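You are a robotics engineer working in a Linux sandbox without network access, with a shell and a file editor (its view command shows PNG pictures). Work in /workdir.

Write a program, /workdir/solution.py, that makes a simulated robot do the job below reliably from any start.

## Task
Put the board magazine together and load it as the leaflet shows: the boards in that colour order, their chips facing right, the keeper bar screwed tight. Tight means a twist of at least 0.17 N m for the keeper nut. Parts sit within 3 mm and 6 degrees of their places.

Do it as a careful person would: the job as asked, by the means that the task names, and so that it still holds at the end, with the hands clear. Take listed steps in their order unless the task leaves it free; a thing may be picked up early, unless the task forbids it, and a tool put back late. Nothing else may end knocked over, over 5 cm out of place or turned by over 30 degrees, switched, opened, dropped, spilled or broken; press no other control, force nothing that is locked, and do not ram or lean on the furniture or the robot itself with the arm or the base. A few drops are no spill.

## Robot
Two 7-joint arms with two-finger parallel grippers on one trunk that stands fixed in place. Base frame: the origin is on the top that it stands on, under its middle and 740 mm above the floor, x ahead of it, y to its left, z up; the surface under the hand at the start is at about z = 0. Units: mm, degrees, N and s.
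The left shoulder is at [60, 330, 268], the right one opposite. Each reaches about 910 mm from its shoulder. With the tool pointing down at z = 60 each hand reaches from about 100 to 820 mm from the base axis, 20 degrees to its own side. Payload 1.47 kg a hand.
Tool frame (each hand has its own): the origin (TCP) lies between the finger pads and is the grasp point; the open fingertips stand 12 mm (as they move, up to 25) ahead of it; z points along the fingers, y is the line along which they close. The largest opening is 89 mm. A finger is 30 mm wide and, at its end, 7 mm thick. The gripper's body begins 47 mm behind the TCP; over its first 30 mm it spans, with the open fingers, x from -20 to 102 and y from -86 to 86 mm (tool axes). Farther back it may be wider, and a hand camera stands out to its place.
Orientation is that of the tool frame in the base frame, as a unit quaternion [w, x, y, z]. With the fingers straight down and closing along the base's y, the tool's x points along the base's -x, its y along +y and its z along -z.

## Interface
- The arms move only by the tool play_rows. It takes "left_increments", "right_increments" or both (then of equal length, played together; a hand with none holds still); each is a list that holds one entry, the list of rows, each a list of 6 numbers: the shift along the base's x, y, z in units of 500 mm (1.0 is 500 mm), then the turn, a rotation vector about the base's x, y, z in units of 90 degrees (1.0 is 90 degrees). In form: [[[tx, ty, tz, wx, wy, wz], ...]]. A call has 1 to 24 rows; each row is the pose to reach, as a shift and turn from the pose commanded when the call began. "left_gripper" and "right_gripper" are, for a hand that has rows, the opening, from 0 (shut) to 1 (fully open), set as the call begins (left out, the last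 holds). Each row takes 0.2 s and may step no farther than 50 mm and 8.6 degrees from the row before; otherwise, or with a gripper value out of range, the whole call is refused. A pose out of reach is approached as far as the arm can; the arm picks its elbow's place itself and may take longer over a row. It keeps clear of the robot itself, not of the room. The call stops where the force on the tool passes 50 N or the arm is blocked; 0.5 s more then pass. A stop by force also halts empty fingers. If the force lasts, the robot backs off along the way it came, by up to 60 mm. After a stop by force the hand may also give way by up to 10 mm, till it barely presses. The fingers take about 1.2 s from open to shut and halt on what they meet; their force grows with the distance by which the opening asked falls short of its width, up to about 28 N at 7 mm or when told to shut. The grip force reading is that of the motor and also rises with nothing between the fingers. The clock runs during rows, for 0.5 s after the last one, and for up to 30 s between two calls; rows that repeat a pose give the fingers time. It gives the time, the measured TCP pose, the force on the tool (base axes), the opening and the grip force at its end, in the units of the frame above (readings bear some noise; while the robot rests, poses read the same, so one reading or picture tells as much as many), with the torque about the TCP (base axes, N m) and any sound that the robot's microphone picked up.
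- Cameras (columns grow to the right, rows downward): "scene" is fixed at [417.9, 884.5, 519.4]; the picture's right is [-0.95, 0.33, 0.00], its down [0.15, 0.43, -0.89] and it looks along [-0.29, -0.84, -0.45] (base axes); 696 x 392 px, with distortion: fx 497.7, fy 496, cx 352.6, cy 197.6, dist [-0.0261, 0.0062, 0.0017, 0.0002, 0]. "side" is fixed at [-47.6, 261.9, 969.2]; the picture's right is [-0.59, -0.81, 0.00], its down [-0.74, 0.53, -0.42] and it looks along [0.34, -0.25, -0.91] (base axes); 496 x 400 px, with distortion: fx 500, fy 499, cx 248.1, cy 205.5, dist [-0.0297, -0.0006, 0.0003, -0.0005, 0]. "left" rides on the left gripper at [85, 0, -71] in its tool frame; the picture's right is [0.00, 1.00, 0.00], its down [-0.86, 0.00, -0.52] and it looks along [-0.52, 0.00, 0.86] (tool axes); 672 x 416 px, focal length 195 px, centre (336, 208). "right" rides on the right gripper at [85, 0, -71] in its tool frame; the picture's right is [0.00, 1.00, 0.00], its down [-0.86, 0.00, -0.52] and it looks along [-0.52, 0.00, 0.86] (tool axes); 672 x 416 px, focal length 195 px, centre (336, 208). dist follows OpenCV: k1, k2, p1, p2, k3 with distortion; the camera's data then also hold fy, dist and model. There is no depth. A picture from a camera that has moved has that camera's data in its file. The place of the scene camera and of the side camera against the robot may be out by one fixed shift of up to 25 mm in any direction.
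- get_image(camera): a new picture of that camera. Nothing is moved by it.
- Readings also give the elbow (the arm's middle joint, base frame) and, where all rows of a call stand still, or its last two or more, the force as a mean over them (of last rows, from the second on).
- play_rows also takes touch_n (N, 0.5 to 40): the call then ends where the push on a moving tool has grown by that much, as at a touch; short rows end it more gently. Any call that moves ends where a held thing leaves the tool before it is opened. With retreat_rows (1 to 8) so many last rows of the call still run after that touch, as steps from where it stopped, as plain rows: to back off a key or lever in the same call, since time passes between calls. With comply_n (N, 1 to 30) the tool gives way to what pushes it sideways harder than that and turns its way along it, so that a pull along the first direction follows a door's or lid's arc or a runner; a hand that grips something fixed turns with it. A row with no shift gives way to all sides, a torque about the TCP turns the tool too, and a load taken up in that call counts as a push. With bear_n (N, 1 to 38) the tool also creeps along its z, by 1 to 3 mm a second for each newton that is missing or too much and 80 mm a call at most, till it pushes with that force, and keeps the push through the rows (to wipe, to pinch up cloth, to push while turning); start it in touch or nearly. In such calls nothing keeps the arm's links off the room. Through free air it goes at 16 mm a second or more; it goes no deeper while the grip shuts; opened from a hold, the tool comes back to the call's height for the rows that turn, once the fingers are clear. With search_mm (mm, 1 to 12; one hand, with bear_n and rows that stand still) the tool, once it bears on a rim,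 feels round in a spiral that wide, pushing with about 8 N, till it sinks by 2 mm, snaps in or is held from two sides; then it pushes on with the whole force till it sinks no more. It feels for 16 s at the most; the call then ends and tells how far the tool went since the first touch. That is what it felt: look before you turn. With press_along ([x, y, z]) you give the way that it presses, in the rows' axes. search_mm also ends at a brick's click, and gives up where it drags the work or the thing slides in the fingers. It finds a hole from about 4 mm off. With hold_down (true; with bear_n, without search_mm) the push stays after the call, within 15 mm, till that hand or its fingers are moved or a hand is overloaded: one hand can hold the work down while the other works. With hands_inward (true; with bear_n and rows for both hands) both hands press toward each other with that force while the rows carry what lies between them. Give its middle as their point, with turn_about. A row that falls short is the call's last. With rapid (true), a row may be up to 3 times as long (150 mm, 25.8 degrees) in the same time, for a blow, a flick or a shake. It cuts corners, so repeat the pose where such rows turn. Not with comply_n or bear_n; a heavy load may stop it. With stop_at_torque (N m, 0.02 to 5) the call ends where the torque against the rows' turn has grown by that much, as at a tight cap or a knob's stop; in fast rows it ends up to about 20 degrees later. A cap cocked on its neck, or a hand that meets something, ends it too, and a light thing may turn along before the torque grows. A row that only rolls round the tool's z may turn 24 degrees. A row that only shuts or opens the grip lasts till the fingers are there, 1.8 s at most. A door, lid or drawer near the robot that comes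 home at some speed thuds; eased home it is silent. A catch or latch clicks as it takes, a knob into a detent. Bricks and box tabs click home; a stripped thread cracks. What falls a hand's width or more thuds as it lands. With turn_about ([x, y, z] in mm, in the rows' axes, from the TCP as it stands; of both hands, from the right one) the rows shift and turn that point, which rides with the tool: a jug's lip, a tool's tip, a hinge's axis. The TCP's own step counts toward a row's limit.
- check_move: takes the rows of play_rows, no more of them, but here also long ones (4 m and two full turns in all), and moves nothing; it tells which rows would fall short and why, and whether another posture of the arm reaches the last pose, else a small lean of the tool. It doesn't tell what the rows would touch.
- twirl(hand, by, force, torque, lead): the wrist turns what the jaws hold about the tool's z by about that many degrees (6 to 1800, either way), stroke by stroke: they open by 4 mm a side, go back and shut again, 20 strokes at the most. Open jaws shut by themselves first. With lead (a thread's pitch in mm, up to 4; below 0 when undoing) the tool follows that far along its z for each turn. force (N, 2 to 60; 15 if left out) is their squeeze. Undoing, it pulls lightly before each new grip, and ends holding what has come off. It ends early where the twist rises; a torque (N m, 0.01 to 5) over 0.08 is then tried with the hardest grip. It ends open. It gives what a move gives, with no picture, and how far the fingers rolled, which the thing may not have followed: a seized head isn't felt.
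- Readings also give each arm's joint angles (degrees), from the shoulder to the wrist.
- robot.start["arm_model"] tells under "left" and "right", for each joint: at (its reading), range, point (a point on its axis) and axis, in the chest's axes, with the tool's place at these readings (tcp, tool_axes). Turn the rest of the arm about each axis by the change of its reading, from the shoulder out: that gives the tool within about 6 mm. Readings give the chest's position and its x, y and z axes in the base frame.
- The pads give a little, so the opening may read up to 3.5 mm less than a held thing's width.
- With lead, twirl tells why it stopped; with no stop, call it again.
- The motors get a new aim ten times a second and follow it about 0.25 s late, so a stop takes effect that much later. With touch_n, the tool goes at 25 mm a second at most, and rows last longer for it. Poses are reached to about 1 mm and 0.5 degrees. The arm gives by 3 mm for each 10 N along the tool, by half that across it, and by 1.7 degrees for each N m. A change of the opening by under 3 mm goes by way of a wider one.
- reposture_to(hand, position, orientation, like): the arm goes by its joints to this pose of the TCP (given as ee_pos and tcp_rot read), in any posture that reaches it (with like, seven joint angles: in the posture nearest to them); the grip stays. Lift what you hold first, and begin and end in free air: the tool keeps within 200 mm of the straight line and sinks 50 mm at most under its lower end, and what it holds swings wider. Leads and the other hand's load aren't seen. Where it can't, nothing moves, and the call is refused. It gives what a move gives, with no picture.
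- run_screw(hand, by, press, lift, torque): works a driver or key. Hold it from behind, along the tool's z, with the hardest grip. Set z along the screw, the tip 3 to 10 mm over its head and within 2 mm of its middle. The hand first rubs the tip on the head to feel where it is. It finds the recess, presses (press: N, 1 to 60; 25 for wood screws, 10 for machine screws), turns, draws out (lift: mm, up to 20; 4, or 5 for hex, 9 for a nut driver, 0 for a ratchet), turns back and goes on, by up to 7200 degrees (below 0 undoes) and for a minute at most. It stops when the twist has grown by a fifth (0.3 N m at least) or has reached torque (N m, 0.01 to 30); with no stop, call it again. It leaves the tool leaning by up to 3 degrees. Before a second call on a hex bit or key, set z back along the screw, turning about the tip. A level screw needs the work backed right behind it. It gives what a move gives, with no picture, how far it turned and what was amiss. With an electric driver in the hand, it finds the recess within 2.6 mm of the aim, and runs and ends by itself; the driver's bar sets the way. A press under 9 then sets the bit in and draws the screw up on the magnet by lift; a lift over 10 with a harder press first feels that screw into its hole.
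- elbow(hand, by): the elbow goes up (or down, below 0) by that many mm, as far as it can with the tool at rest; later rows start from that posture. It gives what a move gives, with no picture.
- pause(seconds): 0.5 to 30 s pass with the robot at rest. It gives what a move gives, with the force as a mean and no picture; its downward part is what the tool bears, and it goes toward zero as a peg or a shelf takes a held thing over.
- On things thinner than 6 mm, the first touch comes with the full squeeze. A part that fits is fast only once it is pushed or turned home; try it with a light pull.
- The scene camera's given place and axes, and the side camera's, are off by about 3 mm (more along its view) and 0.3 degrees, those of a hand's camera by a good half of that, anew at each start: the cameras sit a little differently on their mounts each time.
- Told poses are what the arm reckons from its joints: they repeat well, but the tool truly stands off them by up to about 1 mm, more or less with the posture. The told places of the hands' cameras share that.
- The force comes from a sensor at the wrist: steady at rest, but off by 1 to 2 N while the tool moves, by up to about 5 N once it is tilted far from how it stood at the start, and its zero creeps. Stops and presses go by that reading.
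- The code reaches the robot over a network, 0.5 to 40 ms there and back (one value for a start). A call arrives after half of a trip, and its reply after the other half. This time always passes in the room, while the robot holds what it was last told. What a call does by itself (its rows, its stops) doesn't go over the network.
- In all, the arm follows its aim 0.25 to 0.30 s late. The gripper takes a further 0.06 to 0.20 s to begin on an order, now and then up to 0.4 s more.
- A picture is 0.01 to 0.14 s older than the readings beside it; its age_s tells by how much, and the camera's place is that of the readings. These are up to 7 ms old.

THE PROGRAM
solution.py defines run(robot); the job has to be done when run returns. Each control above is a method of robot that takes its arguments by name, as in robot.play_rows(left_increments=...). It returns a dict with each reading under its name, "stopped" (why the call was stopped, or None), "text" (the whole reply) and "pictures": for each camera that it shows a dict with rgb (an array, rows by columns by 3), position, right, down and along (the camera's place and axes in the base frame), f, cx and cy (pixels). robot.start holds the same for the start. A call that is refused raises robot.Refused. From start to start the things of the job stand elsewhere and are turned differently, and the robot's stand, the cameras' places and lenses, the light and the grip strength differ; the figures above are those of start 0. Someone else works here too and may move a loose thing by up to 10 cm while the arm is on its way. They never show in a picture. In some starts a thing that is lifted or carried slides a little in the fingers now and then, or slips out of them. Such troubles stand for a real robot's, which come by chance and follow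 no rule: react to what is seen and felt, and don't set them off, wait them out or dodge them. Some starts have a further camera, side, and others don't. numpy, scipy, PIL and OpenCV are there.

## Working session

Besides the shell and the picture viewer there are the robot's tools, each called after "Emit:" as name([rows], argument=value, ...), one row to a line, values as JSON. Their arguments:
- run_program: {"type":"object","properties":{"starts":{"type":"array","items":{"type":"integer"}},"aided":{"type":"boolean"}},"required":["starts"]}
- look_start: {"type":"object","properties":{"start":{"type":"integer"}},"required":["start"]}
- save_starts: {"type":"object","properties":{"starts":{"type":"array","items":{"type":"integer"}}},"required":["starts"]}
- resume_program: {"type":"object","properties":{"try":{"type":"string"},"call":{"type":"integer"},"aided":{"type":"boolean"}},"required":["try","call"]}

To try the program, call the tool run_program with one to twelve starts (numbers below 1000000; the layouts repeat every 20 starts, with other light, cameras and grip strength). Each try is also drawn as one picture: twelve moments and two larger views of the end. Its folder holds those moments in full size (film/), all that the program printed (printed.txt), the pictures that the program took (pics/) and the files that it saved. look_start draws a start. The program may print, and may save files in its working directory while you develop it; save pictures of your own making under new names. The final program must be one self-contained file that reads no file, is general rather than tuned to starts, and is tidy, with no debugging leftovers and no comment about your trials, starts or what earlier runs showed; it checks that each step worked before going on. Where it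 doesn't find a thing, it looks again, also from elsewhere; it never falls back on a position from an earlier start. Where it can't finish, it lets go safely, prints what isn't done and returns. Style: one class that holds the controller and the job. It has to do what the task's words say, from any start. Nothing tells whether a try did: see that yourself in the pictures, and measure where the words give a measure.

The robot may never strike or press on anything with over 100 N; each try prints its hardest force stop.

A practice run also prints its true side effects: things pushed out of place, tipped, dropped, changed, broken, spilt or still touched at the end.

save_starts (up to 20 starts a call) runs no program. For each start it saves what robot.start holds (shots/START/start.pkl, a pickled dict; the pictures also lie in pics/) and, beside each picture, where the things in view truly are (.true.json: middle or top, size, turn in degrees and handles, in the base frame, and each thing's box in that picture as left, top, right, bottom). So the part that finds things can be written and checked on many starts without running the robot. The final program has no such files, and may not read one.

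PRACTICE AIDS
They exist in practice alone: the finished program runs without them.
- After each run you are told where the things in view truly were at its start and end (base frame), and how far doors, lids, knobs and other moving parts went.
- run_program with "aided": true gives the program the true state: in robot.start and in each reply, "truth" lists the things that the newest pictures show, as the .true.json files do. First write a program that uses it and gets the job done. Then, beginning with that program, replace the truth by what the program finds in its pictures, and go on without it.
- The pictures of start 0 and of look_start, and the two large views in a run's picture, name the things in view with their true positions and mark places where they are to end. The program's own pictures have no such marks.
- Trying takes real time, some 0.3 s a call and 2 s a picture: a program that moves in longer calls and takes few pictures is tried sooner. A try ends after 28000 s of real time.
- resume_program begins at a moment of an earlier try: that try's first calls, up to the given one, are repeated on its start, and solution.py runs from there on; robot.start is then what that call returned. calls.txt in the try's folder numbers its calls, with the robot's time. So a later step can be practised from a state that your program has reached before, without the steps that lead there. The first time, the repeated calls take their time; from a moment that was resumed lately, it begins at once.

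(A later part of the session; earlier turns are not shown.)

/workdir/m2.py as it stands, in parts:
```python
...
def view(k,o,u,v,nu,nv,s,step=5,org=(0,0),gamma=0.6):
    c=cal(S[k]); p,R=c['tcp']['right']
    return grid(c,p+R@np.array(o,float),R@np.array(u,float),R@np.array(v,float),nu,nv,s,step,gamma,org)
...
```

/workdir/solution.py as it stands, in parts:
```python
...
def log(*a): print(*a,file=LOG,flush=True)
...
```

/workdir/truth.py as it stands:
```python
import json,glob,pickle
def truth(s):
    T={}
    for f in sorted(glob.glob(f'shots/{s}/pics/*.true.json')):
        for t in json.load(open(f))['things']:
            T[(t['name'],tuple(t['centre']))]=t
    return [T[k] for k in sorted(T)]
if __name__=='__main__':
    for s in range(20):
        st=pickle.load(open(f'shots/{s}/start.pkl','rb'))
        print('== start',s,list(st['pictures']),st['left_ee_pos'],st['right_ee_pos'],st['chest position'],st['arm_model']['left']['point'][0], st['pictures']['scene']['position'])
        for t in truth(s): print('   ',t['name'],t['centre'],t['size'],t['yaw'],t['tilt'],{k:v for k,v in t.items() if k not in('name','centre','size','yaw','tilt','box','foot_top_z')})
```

View /workdir/v/a.png

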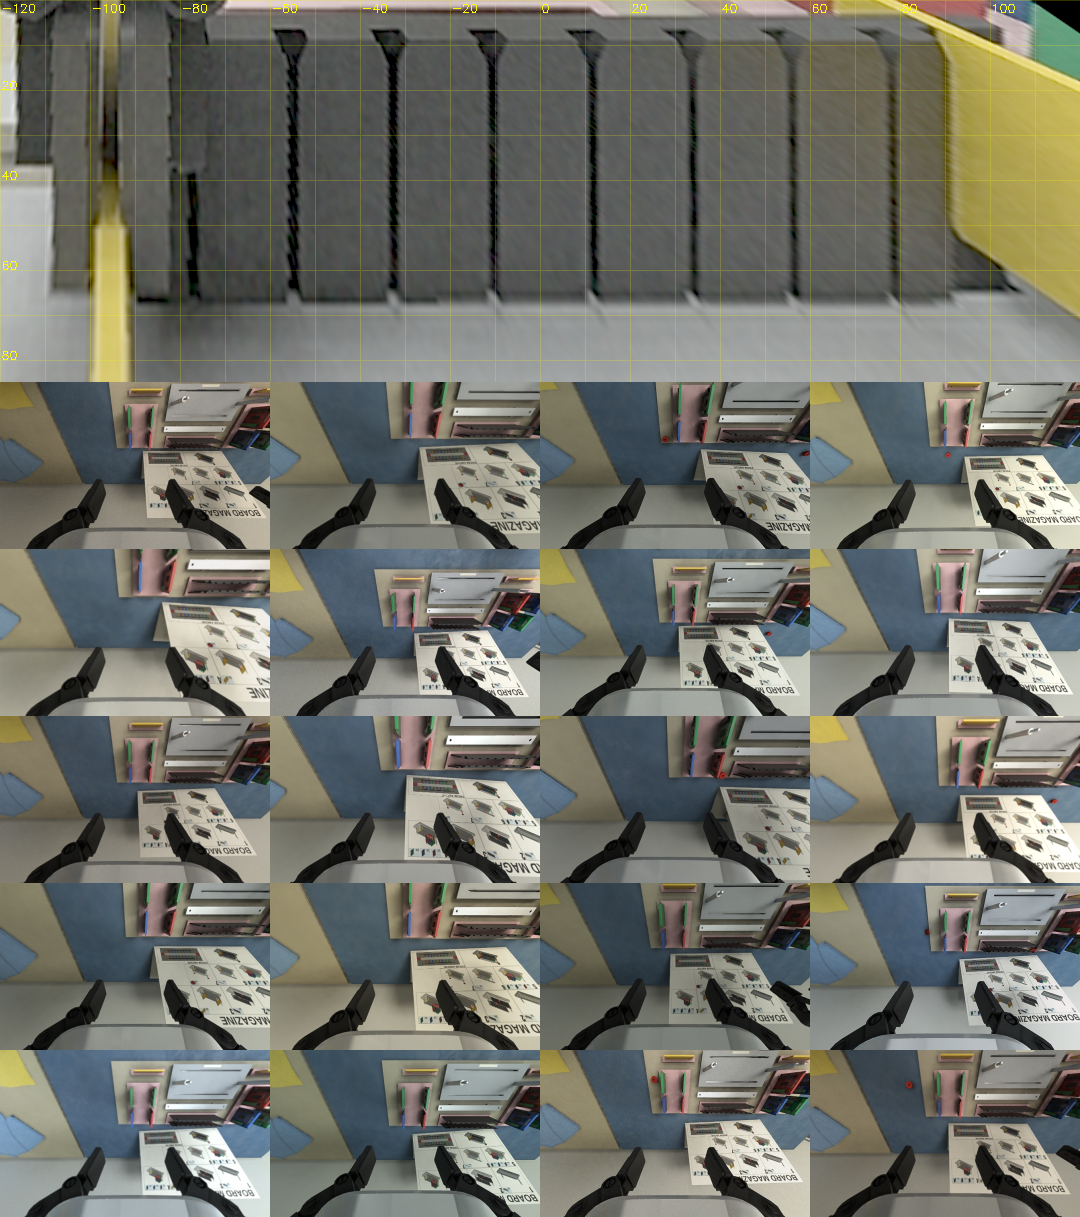

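```bash
mkdir -p /workdir/src && cd /workdir
cat > src/a_geom.py <<'EOF'
"""Builds the board magazine from its kit and loads it as the leaflet shows.

Poses are 4 x 4 matrices (mm). The job is planned in the kit's frame: its origin lies on the table under the
middle of the magazine's base, x points away from the robot, y to the left and z up. Every picture is first
matched to a model of the kit, so that parts, their places and the hands are all measured against the kit.
"""
from types import SimpleNamespace

import cv2
import numpy as np
from scipy.optimize import least_squares
from scipy.spatial.transform import Rotation


# ---------------------------------------------------------------- poses

def shift(x=0.0, y=0.0, z=0.0):
    pose = np.eye(4)
    pose[:3, 3] = x, y, z
    return pose


def twist(six):
    """The pose of a shift (mm) and a rotation vector (degrees)."""
    pose = shift(*six[:3])
    pose[:3, :3] = cv2.Rodrigues(np.radians(np.array(six[3:], float)))[0]
    return pose


def untwist(pose):
    return np.r_[pose[:3, 3], Rotation.from_matrix(pose[:3, :3]).as_rotvec(degrees=True)]


def turn(x=0.0, y=0.0, z=0.0):
    return twist([0, 0, 0, x, y, z])


def frame(origin, x, y, z):
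    pose = np.eye(4)
    pose[:3] = np.column_stack([x, y, z, origin])
    return pose


def squared(pose):
    """The pose with its axes made exactly square to each other."""
    left, _, right = np.linalg.svd(pose[:3, :3])
    return frame(pose[:3, 3], *(left @ right).T)


def step_between(start, goal):
    """The shift and the rotation vector, both in the outer axes, that lead from one pose to another."""
    return np.r_[goal[:3, 3] - start[:3, 3], untwist(goal @ start.T)[3:]]


def stepped(start, six):
    pose = turn(*six[3:]) @ start
    pose[:3, 3] = start[:3, 3] + six[:3]
    return pose


def moved(pose, points):
    return np.asarray(points, float) @ pose[..., :3, :3].swapaxes(-1, -2) + (
        pose[:3, 3] if pose.ndim == 2 else pose[:, None, :3, 3])


def unit(vector):
    return vector / np.maximum(np.linalg.norm(vector, axis=-1, keepdims=True), 1e-9)


def heading(pose):
    return np.degrees(np.arctan2(pose[1, 0], pose[0, 0]))


inverse = np.linalg.inv
length = np.linalg.norm
DOWN = turn(y=180)


# ---------------------------------------------------------------- solids: boxes and cylinders

SOLID = np.dtype([('box', float, (4, 4)), ('paint', 'U8'), ('round', bool)])


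def solid(x, y, z, paint='robot', is_round=False):
    """A box, or the upright cylinder in it. Each side is given as its two ends or as half its length."""
    ends = np.array([sorted(side) if np.ndim(side) else (-side, side) for side in (x, y, z)], float)
    box = shift(*ends.mean(1)) @ np.diag([*np.diff(ends)[:, 0] / 2, 1])
    return np.array([(box, paint, is_round)], SOLID)


def placed(pose, solids):
    solids = solids.copy()
    solids['box'] = pose @ solids['box']
    return solids


def joined(*groups):
    return np.concatenate([np.zeros(0, SOLID), *groups])


def strut(start, end, half_x, half_y, is_round=False):
    """A link of the robot from one point to another."""
    along = unit(np.subtract(end, start))
    across = unit(np.cross(along, (1, 0, 0) if abs(along[0]) < 0.9 else (0, 1, 0)))
    link = solid(half_x, half_y, (0, length(np.subtract(end, start))), is_round=is_round)
    return placed(frame(start, np.cross(across, along), across, along), link)


def clearance(first, second, most=60.0):
    """The gap between two groups of solids, by separating axes; below zero where they overlap."""
    def bounds(solids):
        return solids['box'][:, :3, 3], np.abs(solids['box'][:, :3, :3]).sum(2)

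    def extent(solids, axes):
        span = np.abs(axes @ solids['box'][:, :3, :3])
        flat = np.where(solids['round'][:, None], np.hypot(span[..., 0], span[..., 1]), span[..., :2].sum(2))
        return flat + span[..., 2]

    (middle_a, half_a), (middle_b, half_b) = bounds(first), bounds(second)
    i, j = np.nonzero((np.abs(middle_a[:, None] - middle_b) - half_a[:, None] - half_b).max(2) < most)
    if not len(i):
        return most
    a, b, apart = first[i], second[j], (middle_a[i] - middle_b[j])[:, None]
    axes_a, axes_b = (unit(s['box'][:, :3, :3].swapaxes(1, 2)) for s in (a, b))
    radial = [apart - (apart * axes).sum(2, keepdims=True) * axes for axes in (axes_a, axes_b)]
    crossed = np.cross(axes_a[:, :, None], axes_b[:, None]).reshape(-1, 9, 3)
    axes = np.concatenate([axes_a, axes_b, crossed, *radial], 1)
    gaps = np.abs((unit(axes) * apart).sum(2)) - extent(a, unit(axes)) - extent(b, unit(axes))
    return min(most, np.where(length(axes, axis=2) > 1e-3, gaps, -np.inf).max(1).min())


def cast(origin, rays, solids):
    """For each ray: how many ray lengths away it first meets a solid, and which one (-1 for none)."""
    into = inverse(solids['box'])
    start = moved(into, [origin]).astype(np.float32)
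    along = (rays @ into[:, :3, :3].swapaxes(1, 2)).astype(np.float32)
    along[np.abs(along) < 1e-9] = 1e-9
    middle, half = -start / along, 1 / np.abs(along)
    enter, leave = (middle - half).max(2), (middle + half).min(2)
    start, along, is_round = start[solids['round'], :, :2], along[solids['round'], :, :2], solids['round']
    speed = (along ** 2).sum(2)
    middle = -(start * along).sum(2) / speed
    room = 1 - ((start + middle[..., None] * along) ** 2).sum(2)
    half = np.sign(room) * np.sqrt(np.abs(room) / speed)
    enter[is_round] = np.maximum(enter[is_round], middle - half)
    leave[is_round] = np.minimum(leave[is_round], middle + half)
    enter[(enter > leave) | (enter < 0)] = np.inf
    reach = enter.min(0)
    return reach, np.where(np.isfinite(reach), enter.argmin(0), -1)


def prism_edges(sides):
    """The edges of a unit prism: both ends and the normals of the two faces that meet there."""
    edges = []
    for k in range(sides):
        a, b, face, next_face = ((np.cos(t), np.sin(t), 0) for t in
                                 2 * np.pi / sides * (k + np.array([-0.5, 0.5, 0, 1])))
        a, b = (np.array(end) / np.cos(np.pi / sides) for end in (a, b))
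        up = np.array([0, 0, 1])
        edges += [(a + up, b + up, face, up), (a - up, b - up, face, -up), (b - up, b + up, face, next_face)]
    return np.array(edges, float)


EDGES = {False: prism_edges(4), True: prism_edges(24)}
EOF
cat > src/b_model.py <<'EOF'


# ---------------------------------------------------------------- the kit and its parts

PAINT = {'table': (80, 105, 130), 'beige': (170, 160, 135), 'foam': (205, 170, 165), 'grey': (140, 140, 140),
         'label': (215, 208, 185), 'black': (55, 55, 53), 'bright': (245, 245, 240), 'steel': (150, 150, 145),
         'yellow': (200, 170, 50), 'red': (170, 45, 45), 'green': (45, 130, 65), 'blue': (45, 80, 160),
         'room': (150, 146, 135)}
COLOURS = ('red', 'green', 'blue')
SIDES = (1, -1)
STUD_Y, STUD_TOP = 123.5, 136.5

KIT = joined(
    solid((-69, 181), 360, (0, 8), 'beige'),
    solid(56, 138, (8, 28), 'grey'),
    solid((-54, -48), 30, (28, 28.3), 'label'),
    solid((118, 174), 118.3, (8, 20), 'foam'),
    *(solid((-2, 174.6), (s * 175.3, s * 304.1), (8, 20), 'foam') for s in SIDES),
    *(solid((-46, -26), (s * 162, s * 286), (8, 20), 'foam') for s in SIDES))
KIT_FITTINGS = joined(
    solid(1200, 1200, (-50, 0), 'table'),
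    *(solid((75, 101), (s * 76, s * 84), (8, 16), 'foam') for s in SIDES),
    *(placed(shift(y=s * STUD_Y), solid(radius, radius, (28, top), 'steel', True))
      for s in SIDES for radius, top in ((7, 117), (4, STUD_TOP))))

LEAFLET_LEAN = 60.0
LEAFLET = joined(placed(turn(y=-LEAFLET_LEAN), solid((0, 297), 210, (-4, 0), 'bright')),
                 solid((0, 190), 210, (0, 4), 'bright'))


def wall_solids():
    """Like all flat parts, the wall lies along its x with its top toward z. Its ribs face -y."""
    return joined(solid(108, 2, (-36, 14), 'black'), solid(93.3, 2, (14, 36), 'black'),
                  solid(88, (-5, -2), (-22, 36), 'black'),
                  *(solid((s * 97.7, s * 108), 2, (14, 36), 'black') for s in SIDES))


def plate_solids():
    return joined(solid(52, 2, (0, 22), 'yellow'), solid(36.1, 2, (-22, 0), 'yellow'),
                  *(solid((s * 40.5, s * 52), 2, (-22, 0), 'yellow') for s in SIDES))


def board_solids(colour):
    """The chips face -y."""
    return joined(solid(36, 0.8, 44, colour), solid(30, 3.5, (32, 44), colour),
                  solid((-28, -20), (-6.8, -0.8), 24, 'black'), solid((19.5, 28.5), (-6.8, -0.8), 24, 'green'))


def bar_solids():
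    return joined(solid(135, 11, 3.9, 'steel'), solid(135, 11, (3.9, 4), 'bright'),
                  *(placed(shift(x=s * STUD_Y), solid(4.5, 4.5, (4, 4.05), 'black', True)) for s in SIDES))


def nut_solids():
    return solid(12, 12, 7, 'red', True)


# ---------------------------------------------------------------- the robot

HANDS = ('left', 'right')
FULL_OPENING = 88.8
MAST = joined(solid(52, 52, (0, 85), is_round=True), solid((-110, 72), 26, (85, 117)),
              strut((-10, 0, 110), (-110, 0, 510), 16, 16, True))


def fingertip(opening):
    """How far the fingertips stand ahead of the TCP."""
    return np.sqrt(55 ** 2 - (opening / 2 - 8.7) ** 2) - 30


def hand_solids(opening):
    """The gripper, its camera and the wrist, in the tool's frame."""
    tip, gap = fingertip(opening), opening / 2
    knee_y, knee_z = (np.interp(opening, (0, 30, 60, 89), run) for run in ((46, 60, 71, 80), (-43, -48, -56, -68)))
    fingers = [piece for s in SIDES for piece in (
        solid(16, (s * gap, s * (gap + 7)), (tip - 40, tip)),
        solid(8.5, (s * gap, s * (gap + 14.6)), (tip - 40, tip - 10.5)),
        solid(14, (s * gap, s * (gap + 21)), (tip - 50, tip - 34)),
        strut((0, s * (gap + 15), tip - 42), (0, s * knee_y, knee_z), 6, 6),
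        strut((0, s * knee_y, knee_z), (0, s * 42, -82), 6, 6),
        strut((0, s * (gap + 9), tip - 45), (0, s * 16, -62), 13, 6))]
    return joined(*fingers, solid((-25, 35), 54, (-80, -47)), solid(38, 54, (-150, -80)),
                  solid(39, 39, (-290, -150), is_round=True), solid((-57, -30), 16, (-120, -80)),
                  solid((35, 80), 8, (-125, -88)), solid((66, 108), 20, (-104, -62)))


def arm_model(start, hand):
    given, chest = start['arm_model'][hand], np.array(start['chest position'])
    axes = unit(np.array(given['axis'], float))
    return SimpleNamespace(at=np.array(given['at']), limits=np.array(given['range']).T, axes=axes,
                           points=np.array(given['point']) + chest, cross=np.cross(axes[:, None], -np.eye(3)),
                           tool=squared(frame(given['tcp'] + chest, *given['tool_axes'])))


def forward(arm, joints):
    """The tool's pose, and a point on each joint's axis with that axis."""
    angle = np.radians(joints - arm.at)[:, None, None]
    links = np.tile(np.eye(4), (7, 1, 1))
    links[:, :3, :3] += np.sin(angle) * arm.cross + (1 - np.cos(angle)) * (arm.cross @ arm.cross)
    links[:, :3, 3] = arm.points - np.einsum('kij,kj->ki', links[:, :3, :3], arm.points)
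    for k in range(1, 7):
        links[k] = links[k - 1] @ links[k]
    points = np.einsum('kij,kj->ki', links[:, :3, :3], arm.points) + links[:, :3, 3]
    return links[6] @ arm.tool, points, np.einsum('kij,kj->ki', links[:, :3, :3], arm.axes)


def follow(arm, goal, joints, rounds=8, elbow_up=0):
    """The joint angles that the least change leads to at the goal, or None if they are out of range.
    In the first elbow_up rounds the elbow is also raised, and the wrist's rolls may wrap round."""
    joints = np.array(joints, float)
    for k in range(rounds):
        tool, points, axes = forward(arm, joints)
        error = np.r_[(goal - tool)[:3, 3] / 300, cv2.Rodrigues(goal[:3, :3] @ tool[:3, :3].T)[0][:, 0]]
        if k >= elbow_up and length(error) < 1e-3:
            inside = (joints > arm.limits[0] + 3) & (joints < arm.limits[1] - 3)
            return joints if inside.all() else None
        jacobian = np.vstack([np.cross(axes, tool[:3, 3] - points).T / 300, axes.T])
        solver = jacobian.T @ inverse(jacobian @ jacobian.T + 1e-4 * np.eye(6))
        change = solver @ error
        if k < elbow_up:
            rise = np.r_[np.cross(axes[:3], points[3] - points[:3])[:, 2] / 300, 0, 0, 0, 0]
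            rise[2] -= 0.15 * np.radians(joints[2])
            change += (np.eye(7) - solver @ jacobian) @ rise
        joints += np.degrees(change) * min(1, 0.35 / max(np.abs(change).max(), 1e-9))
        if elbow_up:
            joints[[4, 6]] = (joints[[4, 6]] + 180) % 360 - 180
            joints[[3, 5]] = np.maximum(joints[[3, 5]], 5)
    return None


def posture(arm, goal):
    """Joint angles with the elbow up that reach the goal, or None."""
    wrist = moved(goal, (0, 0, -250)) - arm.points[0]
    joints = np.array([-np.degrees(np.arctan2(wrist[1], wrist[0])), -15, 0, 140, 0, 65, 0])
    tool, _, axes = forward(arm, joints)
    joints[6] = untwist(goal @ tool.T)[3:] @ axes[6]
    return follow(arm, goal, joints, rounds=40, elbow_up=22)


def arm_solids(arm, joints):
    """The column, the upper arm and the forearm, in the base frame."""
    _, points, _ = forward(arm, joints)
    foot = points[0] * (1, 1, 0)
    return joined(strut(foot, foot + (0, 0, 14), 64, 64, True), strut(foot, points[0] + (0, 0, 45), 48, 48, True),
                  strut(points[1], points[3], 52, 52, True), strut(points[3], points[5], 48, 48, True),
                  strut(points[5], points[6], 42, 42, True))
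EOF
cat > src/c_vision.py <<'EOF'


# ---------------------------------------------------------------- pictures

def tint(rgb):
    """Lightness and two colour ratios, as logarithms: shade and colour cast drop out of their differences."""
    red, green, blue = np.moveaxis(np.asarray(rgb, np.float32) + 12, -1, 0)
    return np.stack([0.35 * np.log(red + green + blue), np.log(red / green), np.log((red + green) / (2 * blue))], -1)


TINT = {paint: tint(rgb) for paint, rgb in PAINT.items()}


def make_view(picture):
    """A hand camera's picture, balanced on the white of the gripper at its lower edge."""
    rgb = picture['rgb'].astype(np.float32)
    white = np.median(rgb[-45:-5, rgb.shape[1] // 2 - 100:rgb.shape[1] // 2 + 100].reshape(-1, 3), 0) + 1
    rgb *= np.clip(white.mean() / white, 0.8, 1.25)
    told = squared(frame(*(picture[key] for key in ('position', 'right', 'down', 'along'))))
    return SimpleNamespace(rgb=rgb, tint=tint(rgb), focal=picture['f'], told=told,
                           centre=np.array([picture['cx'], picture['cy']]) - 0.5)


def project(view, points):
    """The pixels of points, and their depths."""
    local = (points - view.pose[:3, 3]) @ view.pose[:3, :3]
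    return view.centre + view.focal * local[..., :2] / np.maximum(local[..., 2:], 1), local[..., 2]


def rays_through(view, pixels):
    """The rays through pixels, each one unit deep."""
    return np.column_stack([(pixels - view.centre) / view.focal, np.ones(len(pixels))]) @ view.pose[:3, :3].T


def in_picture(view, pixels, margin=4):
    return ((pixels > margin) & (pixels < np.array(view.rgb.shape[1::-1]) - 1 - margin)).all(-1)


def sample(image, pixels):
    grid = pixels.reshape(len(pixels), -1, 2).astype(np.float32)
    values = cv2.remap(image, grid, None, cv2.INTER_LINEAR, borderMode=cv2.BORDER_REPLICATE)
    return values.reshape(pixels.shape[:-1] + image.shape[2:])


def silhouette(eye, piece, spacing):
    """Points on the outline of one solid, with the outline's direction there."""
    edges = EDGES[bool(piece['round'])]
    facing = edges[:, 2:] @ moved(inverse(piece['box']), eye) > 1
    ends = moved(piece['box'], edges[facing[:, 0] != facing[:, 1], :2])
    span = ends[:, 1] - ends[:, 0]
    counts = np.maximum(np.round(length(span, axis=1) / spacing).astype(int), int(piece['round']))
    share = np.concatenate([[]] + [(np.arange(n) + 0.5) / max(n, 1) for n in counts])
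    edge = np.repeat(np.arange(len(ends)), counts)
    return ends[edge, 0] + share[:, None] * span[edge], unit(span)[edge]


def outline(view, solids, others, spacing):
    """The points where the solids should stand out in the picture: for each its place, its pixel,
    the outward direction there and the change of tint that is expected across it."""
    eye, scene = view.pose[:3, 3], joined(solids, others, view.robot)
    found = [silhouette(eye, piece, spacing) for piece in solids]
    points, along = (np.vstack(column) for column in zip(*found))
    owner = np.repeat(np.arange(len(solids)), [len(f[0]) for f in found])
    pixels, depth = project(view, points)
    keep = (depth > 20) & in_picture(view, pixels) & (solids['paint'][owner] != 'steel')
    points, along, owner, pixels, depth = (a[keep] for a in (points, along, owner, pixels, depth))
    normal = unit(project(view, points + along)[0] - pixels)[:, ::-1] * (1, -1)
    inward = project(view, 0.98 * points + 0.02 * solids['box'][owner, :3, 3])[0] - pixels
    normal *= -np.sign((inward * normal).sum(1, keepdims=True))
    probes = np.vstack([pixels - 1.2 * normal, pixels + 1.5 * normal, pixels])
    reach, hit = (a.reshape(3, -1) for a in cast(eye, rays_through(view, probes), scene))
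    paints = np.append(scene['paint'], 'room')
    tints = np.array([TINT.get(paint, TINT['room']) for paint in paints])
    contrast = tints[owner] - tints[hit[1]]
    contrast[np.abs(contrast[:, 0]) < 0.11, 0] = 0
    keep = ((paints[hit[0]] == paints[owner]) & (hit[0] >= 0) & (hit[0] < len(solids)) & (reach[2] > depth - 1.5)
            & (paints[hit[1]] != 'robot') & (length(contrast, axis=1) > 0.08))
    return points[keep], pixels[keep], normal[keep], contrast[keep]


def edge_profiles(view, pose, solids, others, offsets, spacing):
    """Across each outline point: how well the picture shows the expected edge at each offset (pixels), how
    sharply it changes there, and how far the point moves across for each part of a small twist of the pose."""
    points, pixels, normal, contrast = outline(view, placed(pose, solids), others, spacing)
    if not len(points):
        return np.zeros((0, len(offsets))), np.zeros((0, len(offsets))), np.zeros((0, 6))
    wider = np.r_[offsets[0] - (1, 0.5), offsets, offsets[-1] + (0.5, 1)]
    line = pixels[:, None] + wider[:, None] * normal[:, None]
    sideways = (normal[:, ::-1] * (1, -1))[:, None]
    tints, rgb = (sum(sample(image, line + k * sideways) for k in (-1.2, 0, 1.2)) / 3 for image in (view.tint, view.rgb))
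    match = np.einsum('nsc,nc->ns', tints[:, :-4] - tints[:, 4:], contrast / (contrast ** 2).sum(1, keepdims=True))
    sharpness = length(rgb[:, 1:-3] - rgb[:, 3:-1], axis=2)
    depth = project(view, points)[1][:, None]
    across = np.column_stack([normal * view.focal, -((pixels - view.centre) * normal).sum(1)]) / depth
    across = across @ view.pose[:3, :3].T @ pose[:3, :3]
    return match, sharpness, np.hstack([across, np.radians(np.cross(moved(inverse(pose), points), across))])


def best_twist(match, slopes, offsets, spread):
    """Searches the twists within about twice the spread for the one that lays most points on edges."""
    random = np.random.default_rng(0)
    some = random.permutation(len(match))[:350]
    match, slopes = np.clip(match[some] / 0.5, 0, 1).astype(np.float32), slopes[some]
    best = np.zeros((1, 6))
    for scale, blur in ((1.0, 3.0), (0.45, 2.0), (0.2, 1.2), (0.08, 0.6)):
        soft = cv2.GaussianBlur(match, (25, 1), blur)
        tried = np.vstack([best, best[random.integers(len(best), size=1200)]
                           + random.normal(size=(1200, 6)) * spread * scale])
        index = np.clip(np.round((tried @ slopes.T - offsets[0]) * 2).astype(int), 0, len(offsets) - 1)
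        score = soft[np.arange(len(soft)), index].mean(1) - 0.002 * ((tried / spread) ** 2).sum(1)
        best = tried[np.argsort(-score)[:12]]
    return best[0]


def fit_pose(views, solids, others, guess, spread, spacing=3.0):
    """Moves solids from a guessed pose till their outline lies on the edges in the views. The spread tells how
    far the guess may be out (mm and degrees, in its own axes). Also gives the share of the outline that is seen."""
    pose, spread = guess, np.array(spread, float)
    for reach, window in ((30, None), (6, 2.5), (4, 1.5)):
        offsets = np.arange(-reach, reach + 0.1, 0.5)
        match, sharpness, slopes = (np.vstack(column) for column in zip(
            *(edge_profiles(view, pose, solids, others, offsets, spacing) for view in views)))
        if len(match) < 12:
            return guess, 0.0
        if window is None:
            pose = pose @ twist(best_twist(match, slopes, offsets, spread))
            continue
        rows, change, so_far = np.arange(len(match)), np.zeros(6), untwist(inverse(guess) @ pose)
        for _ in range(4):
            peak = np.where(np.abs(offsets - (slopes @ change)[:, None]) <= window, match, -9).argmax(1)
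            seen = match[rows, peak] > 0.15
            close = np.abs(offsets - offsets[peak, None]) <= 1
            peak = np.clip(np.where(close, sharpness, -1).argmax(1), 1, len(offsets) - 2)
            before, top, after = (sharpness[rows, peak + k] for k in (-1, 0, 1))
            bend = np.minimum(before - 2 * top + after, -1e-6)
            found = offsets[peak] + np.clip(0.25 * (before - after) / bend, -0.25, 0.25)
            for _ in range(3):
                weight = seen / (1 + ((found - slopes @ change) / (0.3 * window)) ** 2) / 0.8 ** 2
                change = np.linalg.solve((slopes.T * weight) @ slopes + np.diag(spread ** -2),
                                         slopes.T @ (weight * found) - so_far / spread ** 2)
        pose = pose @ twist(change)
    return pose, float(np.mean(seen & (np.abs(found - slopes @ change) < 1.0)))


def top_view(view, image, height, corner, size, scale):
    """The picture laid on a level plane: rows along x and columns along y from the corner on."""
    x, y = np.meshgrid(*(corner[k] + scale * np.arange(size[k] / scale) for k in (0, 1)), indexing='ij')
    pixels, depth = project(view, np.stack([x, y, np.full_like(x, height)], -1))
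    return sample(image, pixels), in_picture(view, pixels) & (depth > 20)
EOF
cat > dev.py <<'EOF'
import pickle,sys,time,importlib.util,glob
open('/workdir/_core.py','w').write(''.join(open(f).read() for f in sorted(glob.glob('/workdir/src/[a-z]_*.py'))))
from _core import *
np.set_printoptions(precision=2,suppress=True,linewidth=200)
from truth import truth
def start(s): return pickle.load(open(f'/workdir/shots/{s}/start.pkl','rb'))
def origin(s):
    b=[t for t in truth(s) if t['name']=='keeper bar'][0]['centre']; return np.array([b[0]-88,b[1],0.])
def tpose(p,R): return frame(p,*np.array(R).T)
def qpose(p,q): return tpose(p,Rotation.from_quat([*q[1:],q[0]]).as_matrix())
def initial():
    P=[]
    for x,y,c in [(46,-200,'green'),(46,-280,'green'),(126,-280,'blue'),(126,-200,'red'),(126,280,'green'),(46,280,'blue'),(126,200,'blue'),(46,200,'red')]:
        P.append((shift(x,y,8)@turn(x=4)@shift(z=44),board_solids(c)))
    for s in (1,-1): P.append((shift(-36,s*225,30)@turn(z=90),plate_solids()))
    P.append((shift(129.5,0,44)@turn(z=90),wall_solids())); P.append((shift(162.5,0,44)@turn(z=-90),wall_solids()))
    P.append((shift(88,0,20)@turn(z=90),bar_solids()))
    return P
def draw(view,solids,others,sc=2,sp=3,im=None,col=(0,255,255)):
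    if im is None: im=cv2.resize(np.clip(255*(view.rgb[:,:,::-1]/255)**.8,0,255).astype(np.uint8),None,fx=sc,fy=sc,interpolation=cv2.INTER_CUBIC)
    for p in outline(view,solids,others,sp)[1]:
        q=np.round((p+.5)*sc-.5).astype(int); im[max(q[1],0):q[1]+1+(sc>1),max(q[0],0):q[0]+1+(sc>1)]=col
    return im
EOF
cat > t1.py <<'EOF'
from dev import *
parts=joined(*(placed(T,s) for T,s in initial()))
out=[]
for s in range(20):
    st=start(s); K=shift(*origin(s))
    for h in HANDS:
        v=make_view(st['pictures'][h]); 
        rng=np.random.default_rng(s)
        K0=K@twist(rng.normal(size=6)*[3,3,0,0,0,.5])
        v.pose=inverse(K0)@v.told
        v.robot=joined(*(placed(inverse(K0)@qpose(st[g+'_ee_pos'],st[g+'_tcp_rot']),hand_solids(88.8)) for g in HANDS))
        t=time.time()
        T,q=fit_pose([v],KIT,joined(KIT_FITTINGS,parts),np.eye(4),[4,4,1.5,.2,.2,.7],5)
        v.pose=inverse(T)@v.pose
        d=untwist(inverse(inverse(K)@v.told)@v.pose); out.append(d)
        print(s,h[0],round(q,2),len(outline(v,KIT,joined(KIT_FITTINGS,parts),5)[0]),d,round(time.time()-t,2))
        if s==5 and h=='left': cv2.imwrite('v/a.png',draw(v,KIT,joined(KIT_FITTINGS,parts),sp=5))
print(np.mean(out,0),np.std(out,0))
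EOF
python3 t1.py
```

```text
0 l 0.88 463 [-1.39  1.13 -0.71 -0.29  0.07  0.05] 0.1
0 r 0.74 528 [-1.22 -0.32  2.97  0.08 -0.05  0.08] 0.13
1 l 0.78 431 [-0.48  0.69  1.05  0.02  0.01  0.11] 0.11
1 r 0.69 315 [ 0.16  0.86  0.01 -0.05  0.04 -0.08] 0.07
2 l 0.79 446 [-0.55 -0.59 -0.96 -0.1   0.04  0.18] 0.09
2 r 0.76 374 [ 0.6   2.1   1.2  -0.06 -0.15  0.03] 0.09
3 l 0.74 495 [0.24 0.46 1.5  0.08 0.16 0.13] 0.12
3 r 0.68 494 [-0.68 -1.97  0.99  0.   -0.11 -0.06] 0.11
4 l 0.86 441 [-0.3   2.62  0.52 -0.06  0.16  0.01] 0.09
4 r 0.93 365 [-0.39 -0.72  2.71  0.04  0.13  0.11] 0.07
5 l 0.94 757 [-0.3   2.33  0.51  0.08  0.07  0.13] 0.16
5 r 0.83 732 [-0.73 -1.58  1.03 -0.02 -0.05  0.01] 0.15
6 l 0.81 750 [-1.83 -0.16 -0.13  0.17  0.09  0.06] 0.15
6 r 0.82 694 [ 0.01  2.34 -2.69  0.14  0.03 -0.16] 0.13
7 l 0.82 505 [ 0.46  2.02 -2.5   0.03 -0.23 -0.12] 0.11
7 r 0.79 486 [ 0.11  2.    3.33 -0.1  -0.05  0.09] 0.1
8 l 0.8 730 [-1.05  1.    2.21  0.06 -0.07 -0.05] 0.15
8 r 0.8 582 [ 0.05 -1.1   2.57  0.02 -0.02 -0.04] 0.12
9 l 0.78 343 [-1.92  1.14  0.62 -0.13 -0.1   0.12] 0.09
9 r 0.88 384 [ 1.12 -0.39  0.93 -0.05 -0.01  0.16] 0.07
10 l 0.74 377 [-0.97  2.83  3.8   0.06 -0.07  0.03] 0.09
10 r 0.7 287 [ 0.19  0.12  0.46  0.01  0.07 -0.59] 0.07
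11 l 0.89 762 [-3.27 -1.42 -1.03  0.09 -0.03  0.01] 0.16
11 r 0.79 392 [ 0.19 -1.85  0.63  0.02  0.16 -0.06] 0.1
12 l 0.78 506 [-1.67 -2.44 -1.06  0.09 -0.03  0.14] 0.13
12 r 0.81 375 [-0.13 -1.43 -1.56 -0.03  0.17 -0.05] 0.08
13 l 0.67 380 [-1.74  0.55 -6.04 -0.11 -0.18  0.14] 0.1
13 r 0.73 369 [-1.03  1.32  4.96  0.04  0.08 -0.21] 0.08
14 l 0.83 348 [-0.06  0.91  0.59 -0.08  0.05  0.11] 0.09
14 r 0.77 486 [-1.13  0.6   0.59 -0.18  0.01  0.06] 0.11
15 l 0.8 484 [-0.91  0.37  1.52 -0.03  0.03  0.1 ] 0.1
15 r 0.89 676 [ 2.   -1.56  4.67  0.11  0.01 -0.08] 0.14
16 l 0.81 756 [-1.73 -0.04 -3.45  0.16  0.1   0.07] 0.17
16 r 0.83 698 [0.49 0.   2.62 0.19 0.02 0.06] 0.14
17 l 0.9 764 [0.46 0.46 2.79 0.04 0.11 0.25] 0.16
17 r 0.82 673 [-0.83  2.15  0.55  0.16  0.01  0.04] 0.14
18 l 0.86 586 [-0.83  0.74 -0.56  0.11  0.06 -0.04] 0.14
18 r 0.76 571 [-0.41 -1.21  1.45 -0.07  0.09 -0.1 ] 0.13
19 l 0.69 366 [-0.98  0.92 -0.29 -0.06  0.05  0.29] 0.09
19 r 0.75 495 [-0.36  2.86  3.49  0.01 -0.1  -0.12] 0.11
[-0.52  0.39  0.73  0.01  0.01  0.02] [0.94 1.42 2.17 0.1  0.09 0.14]
```

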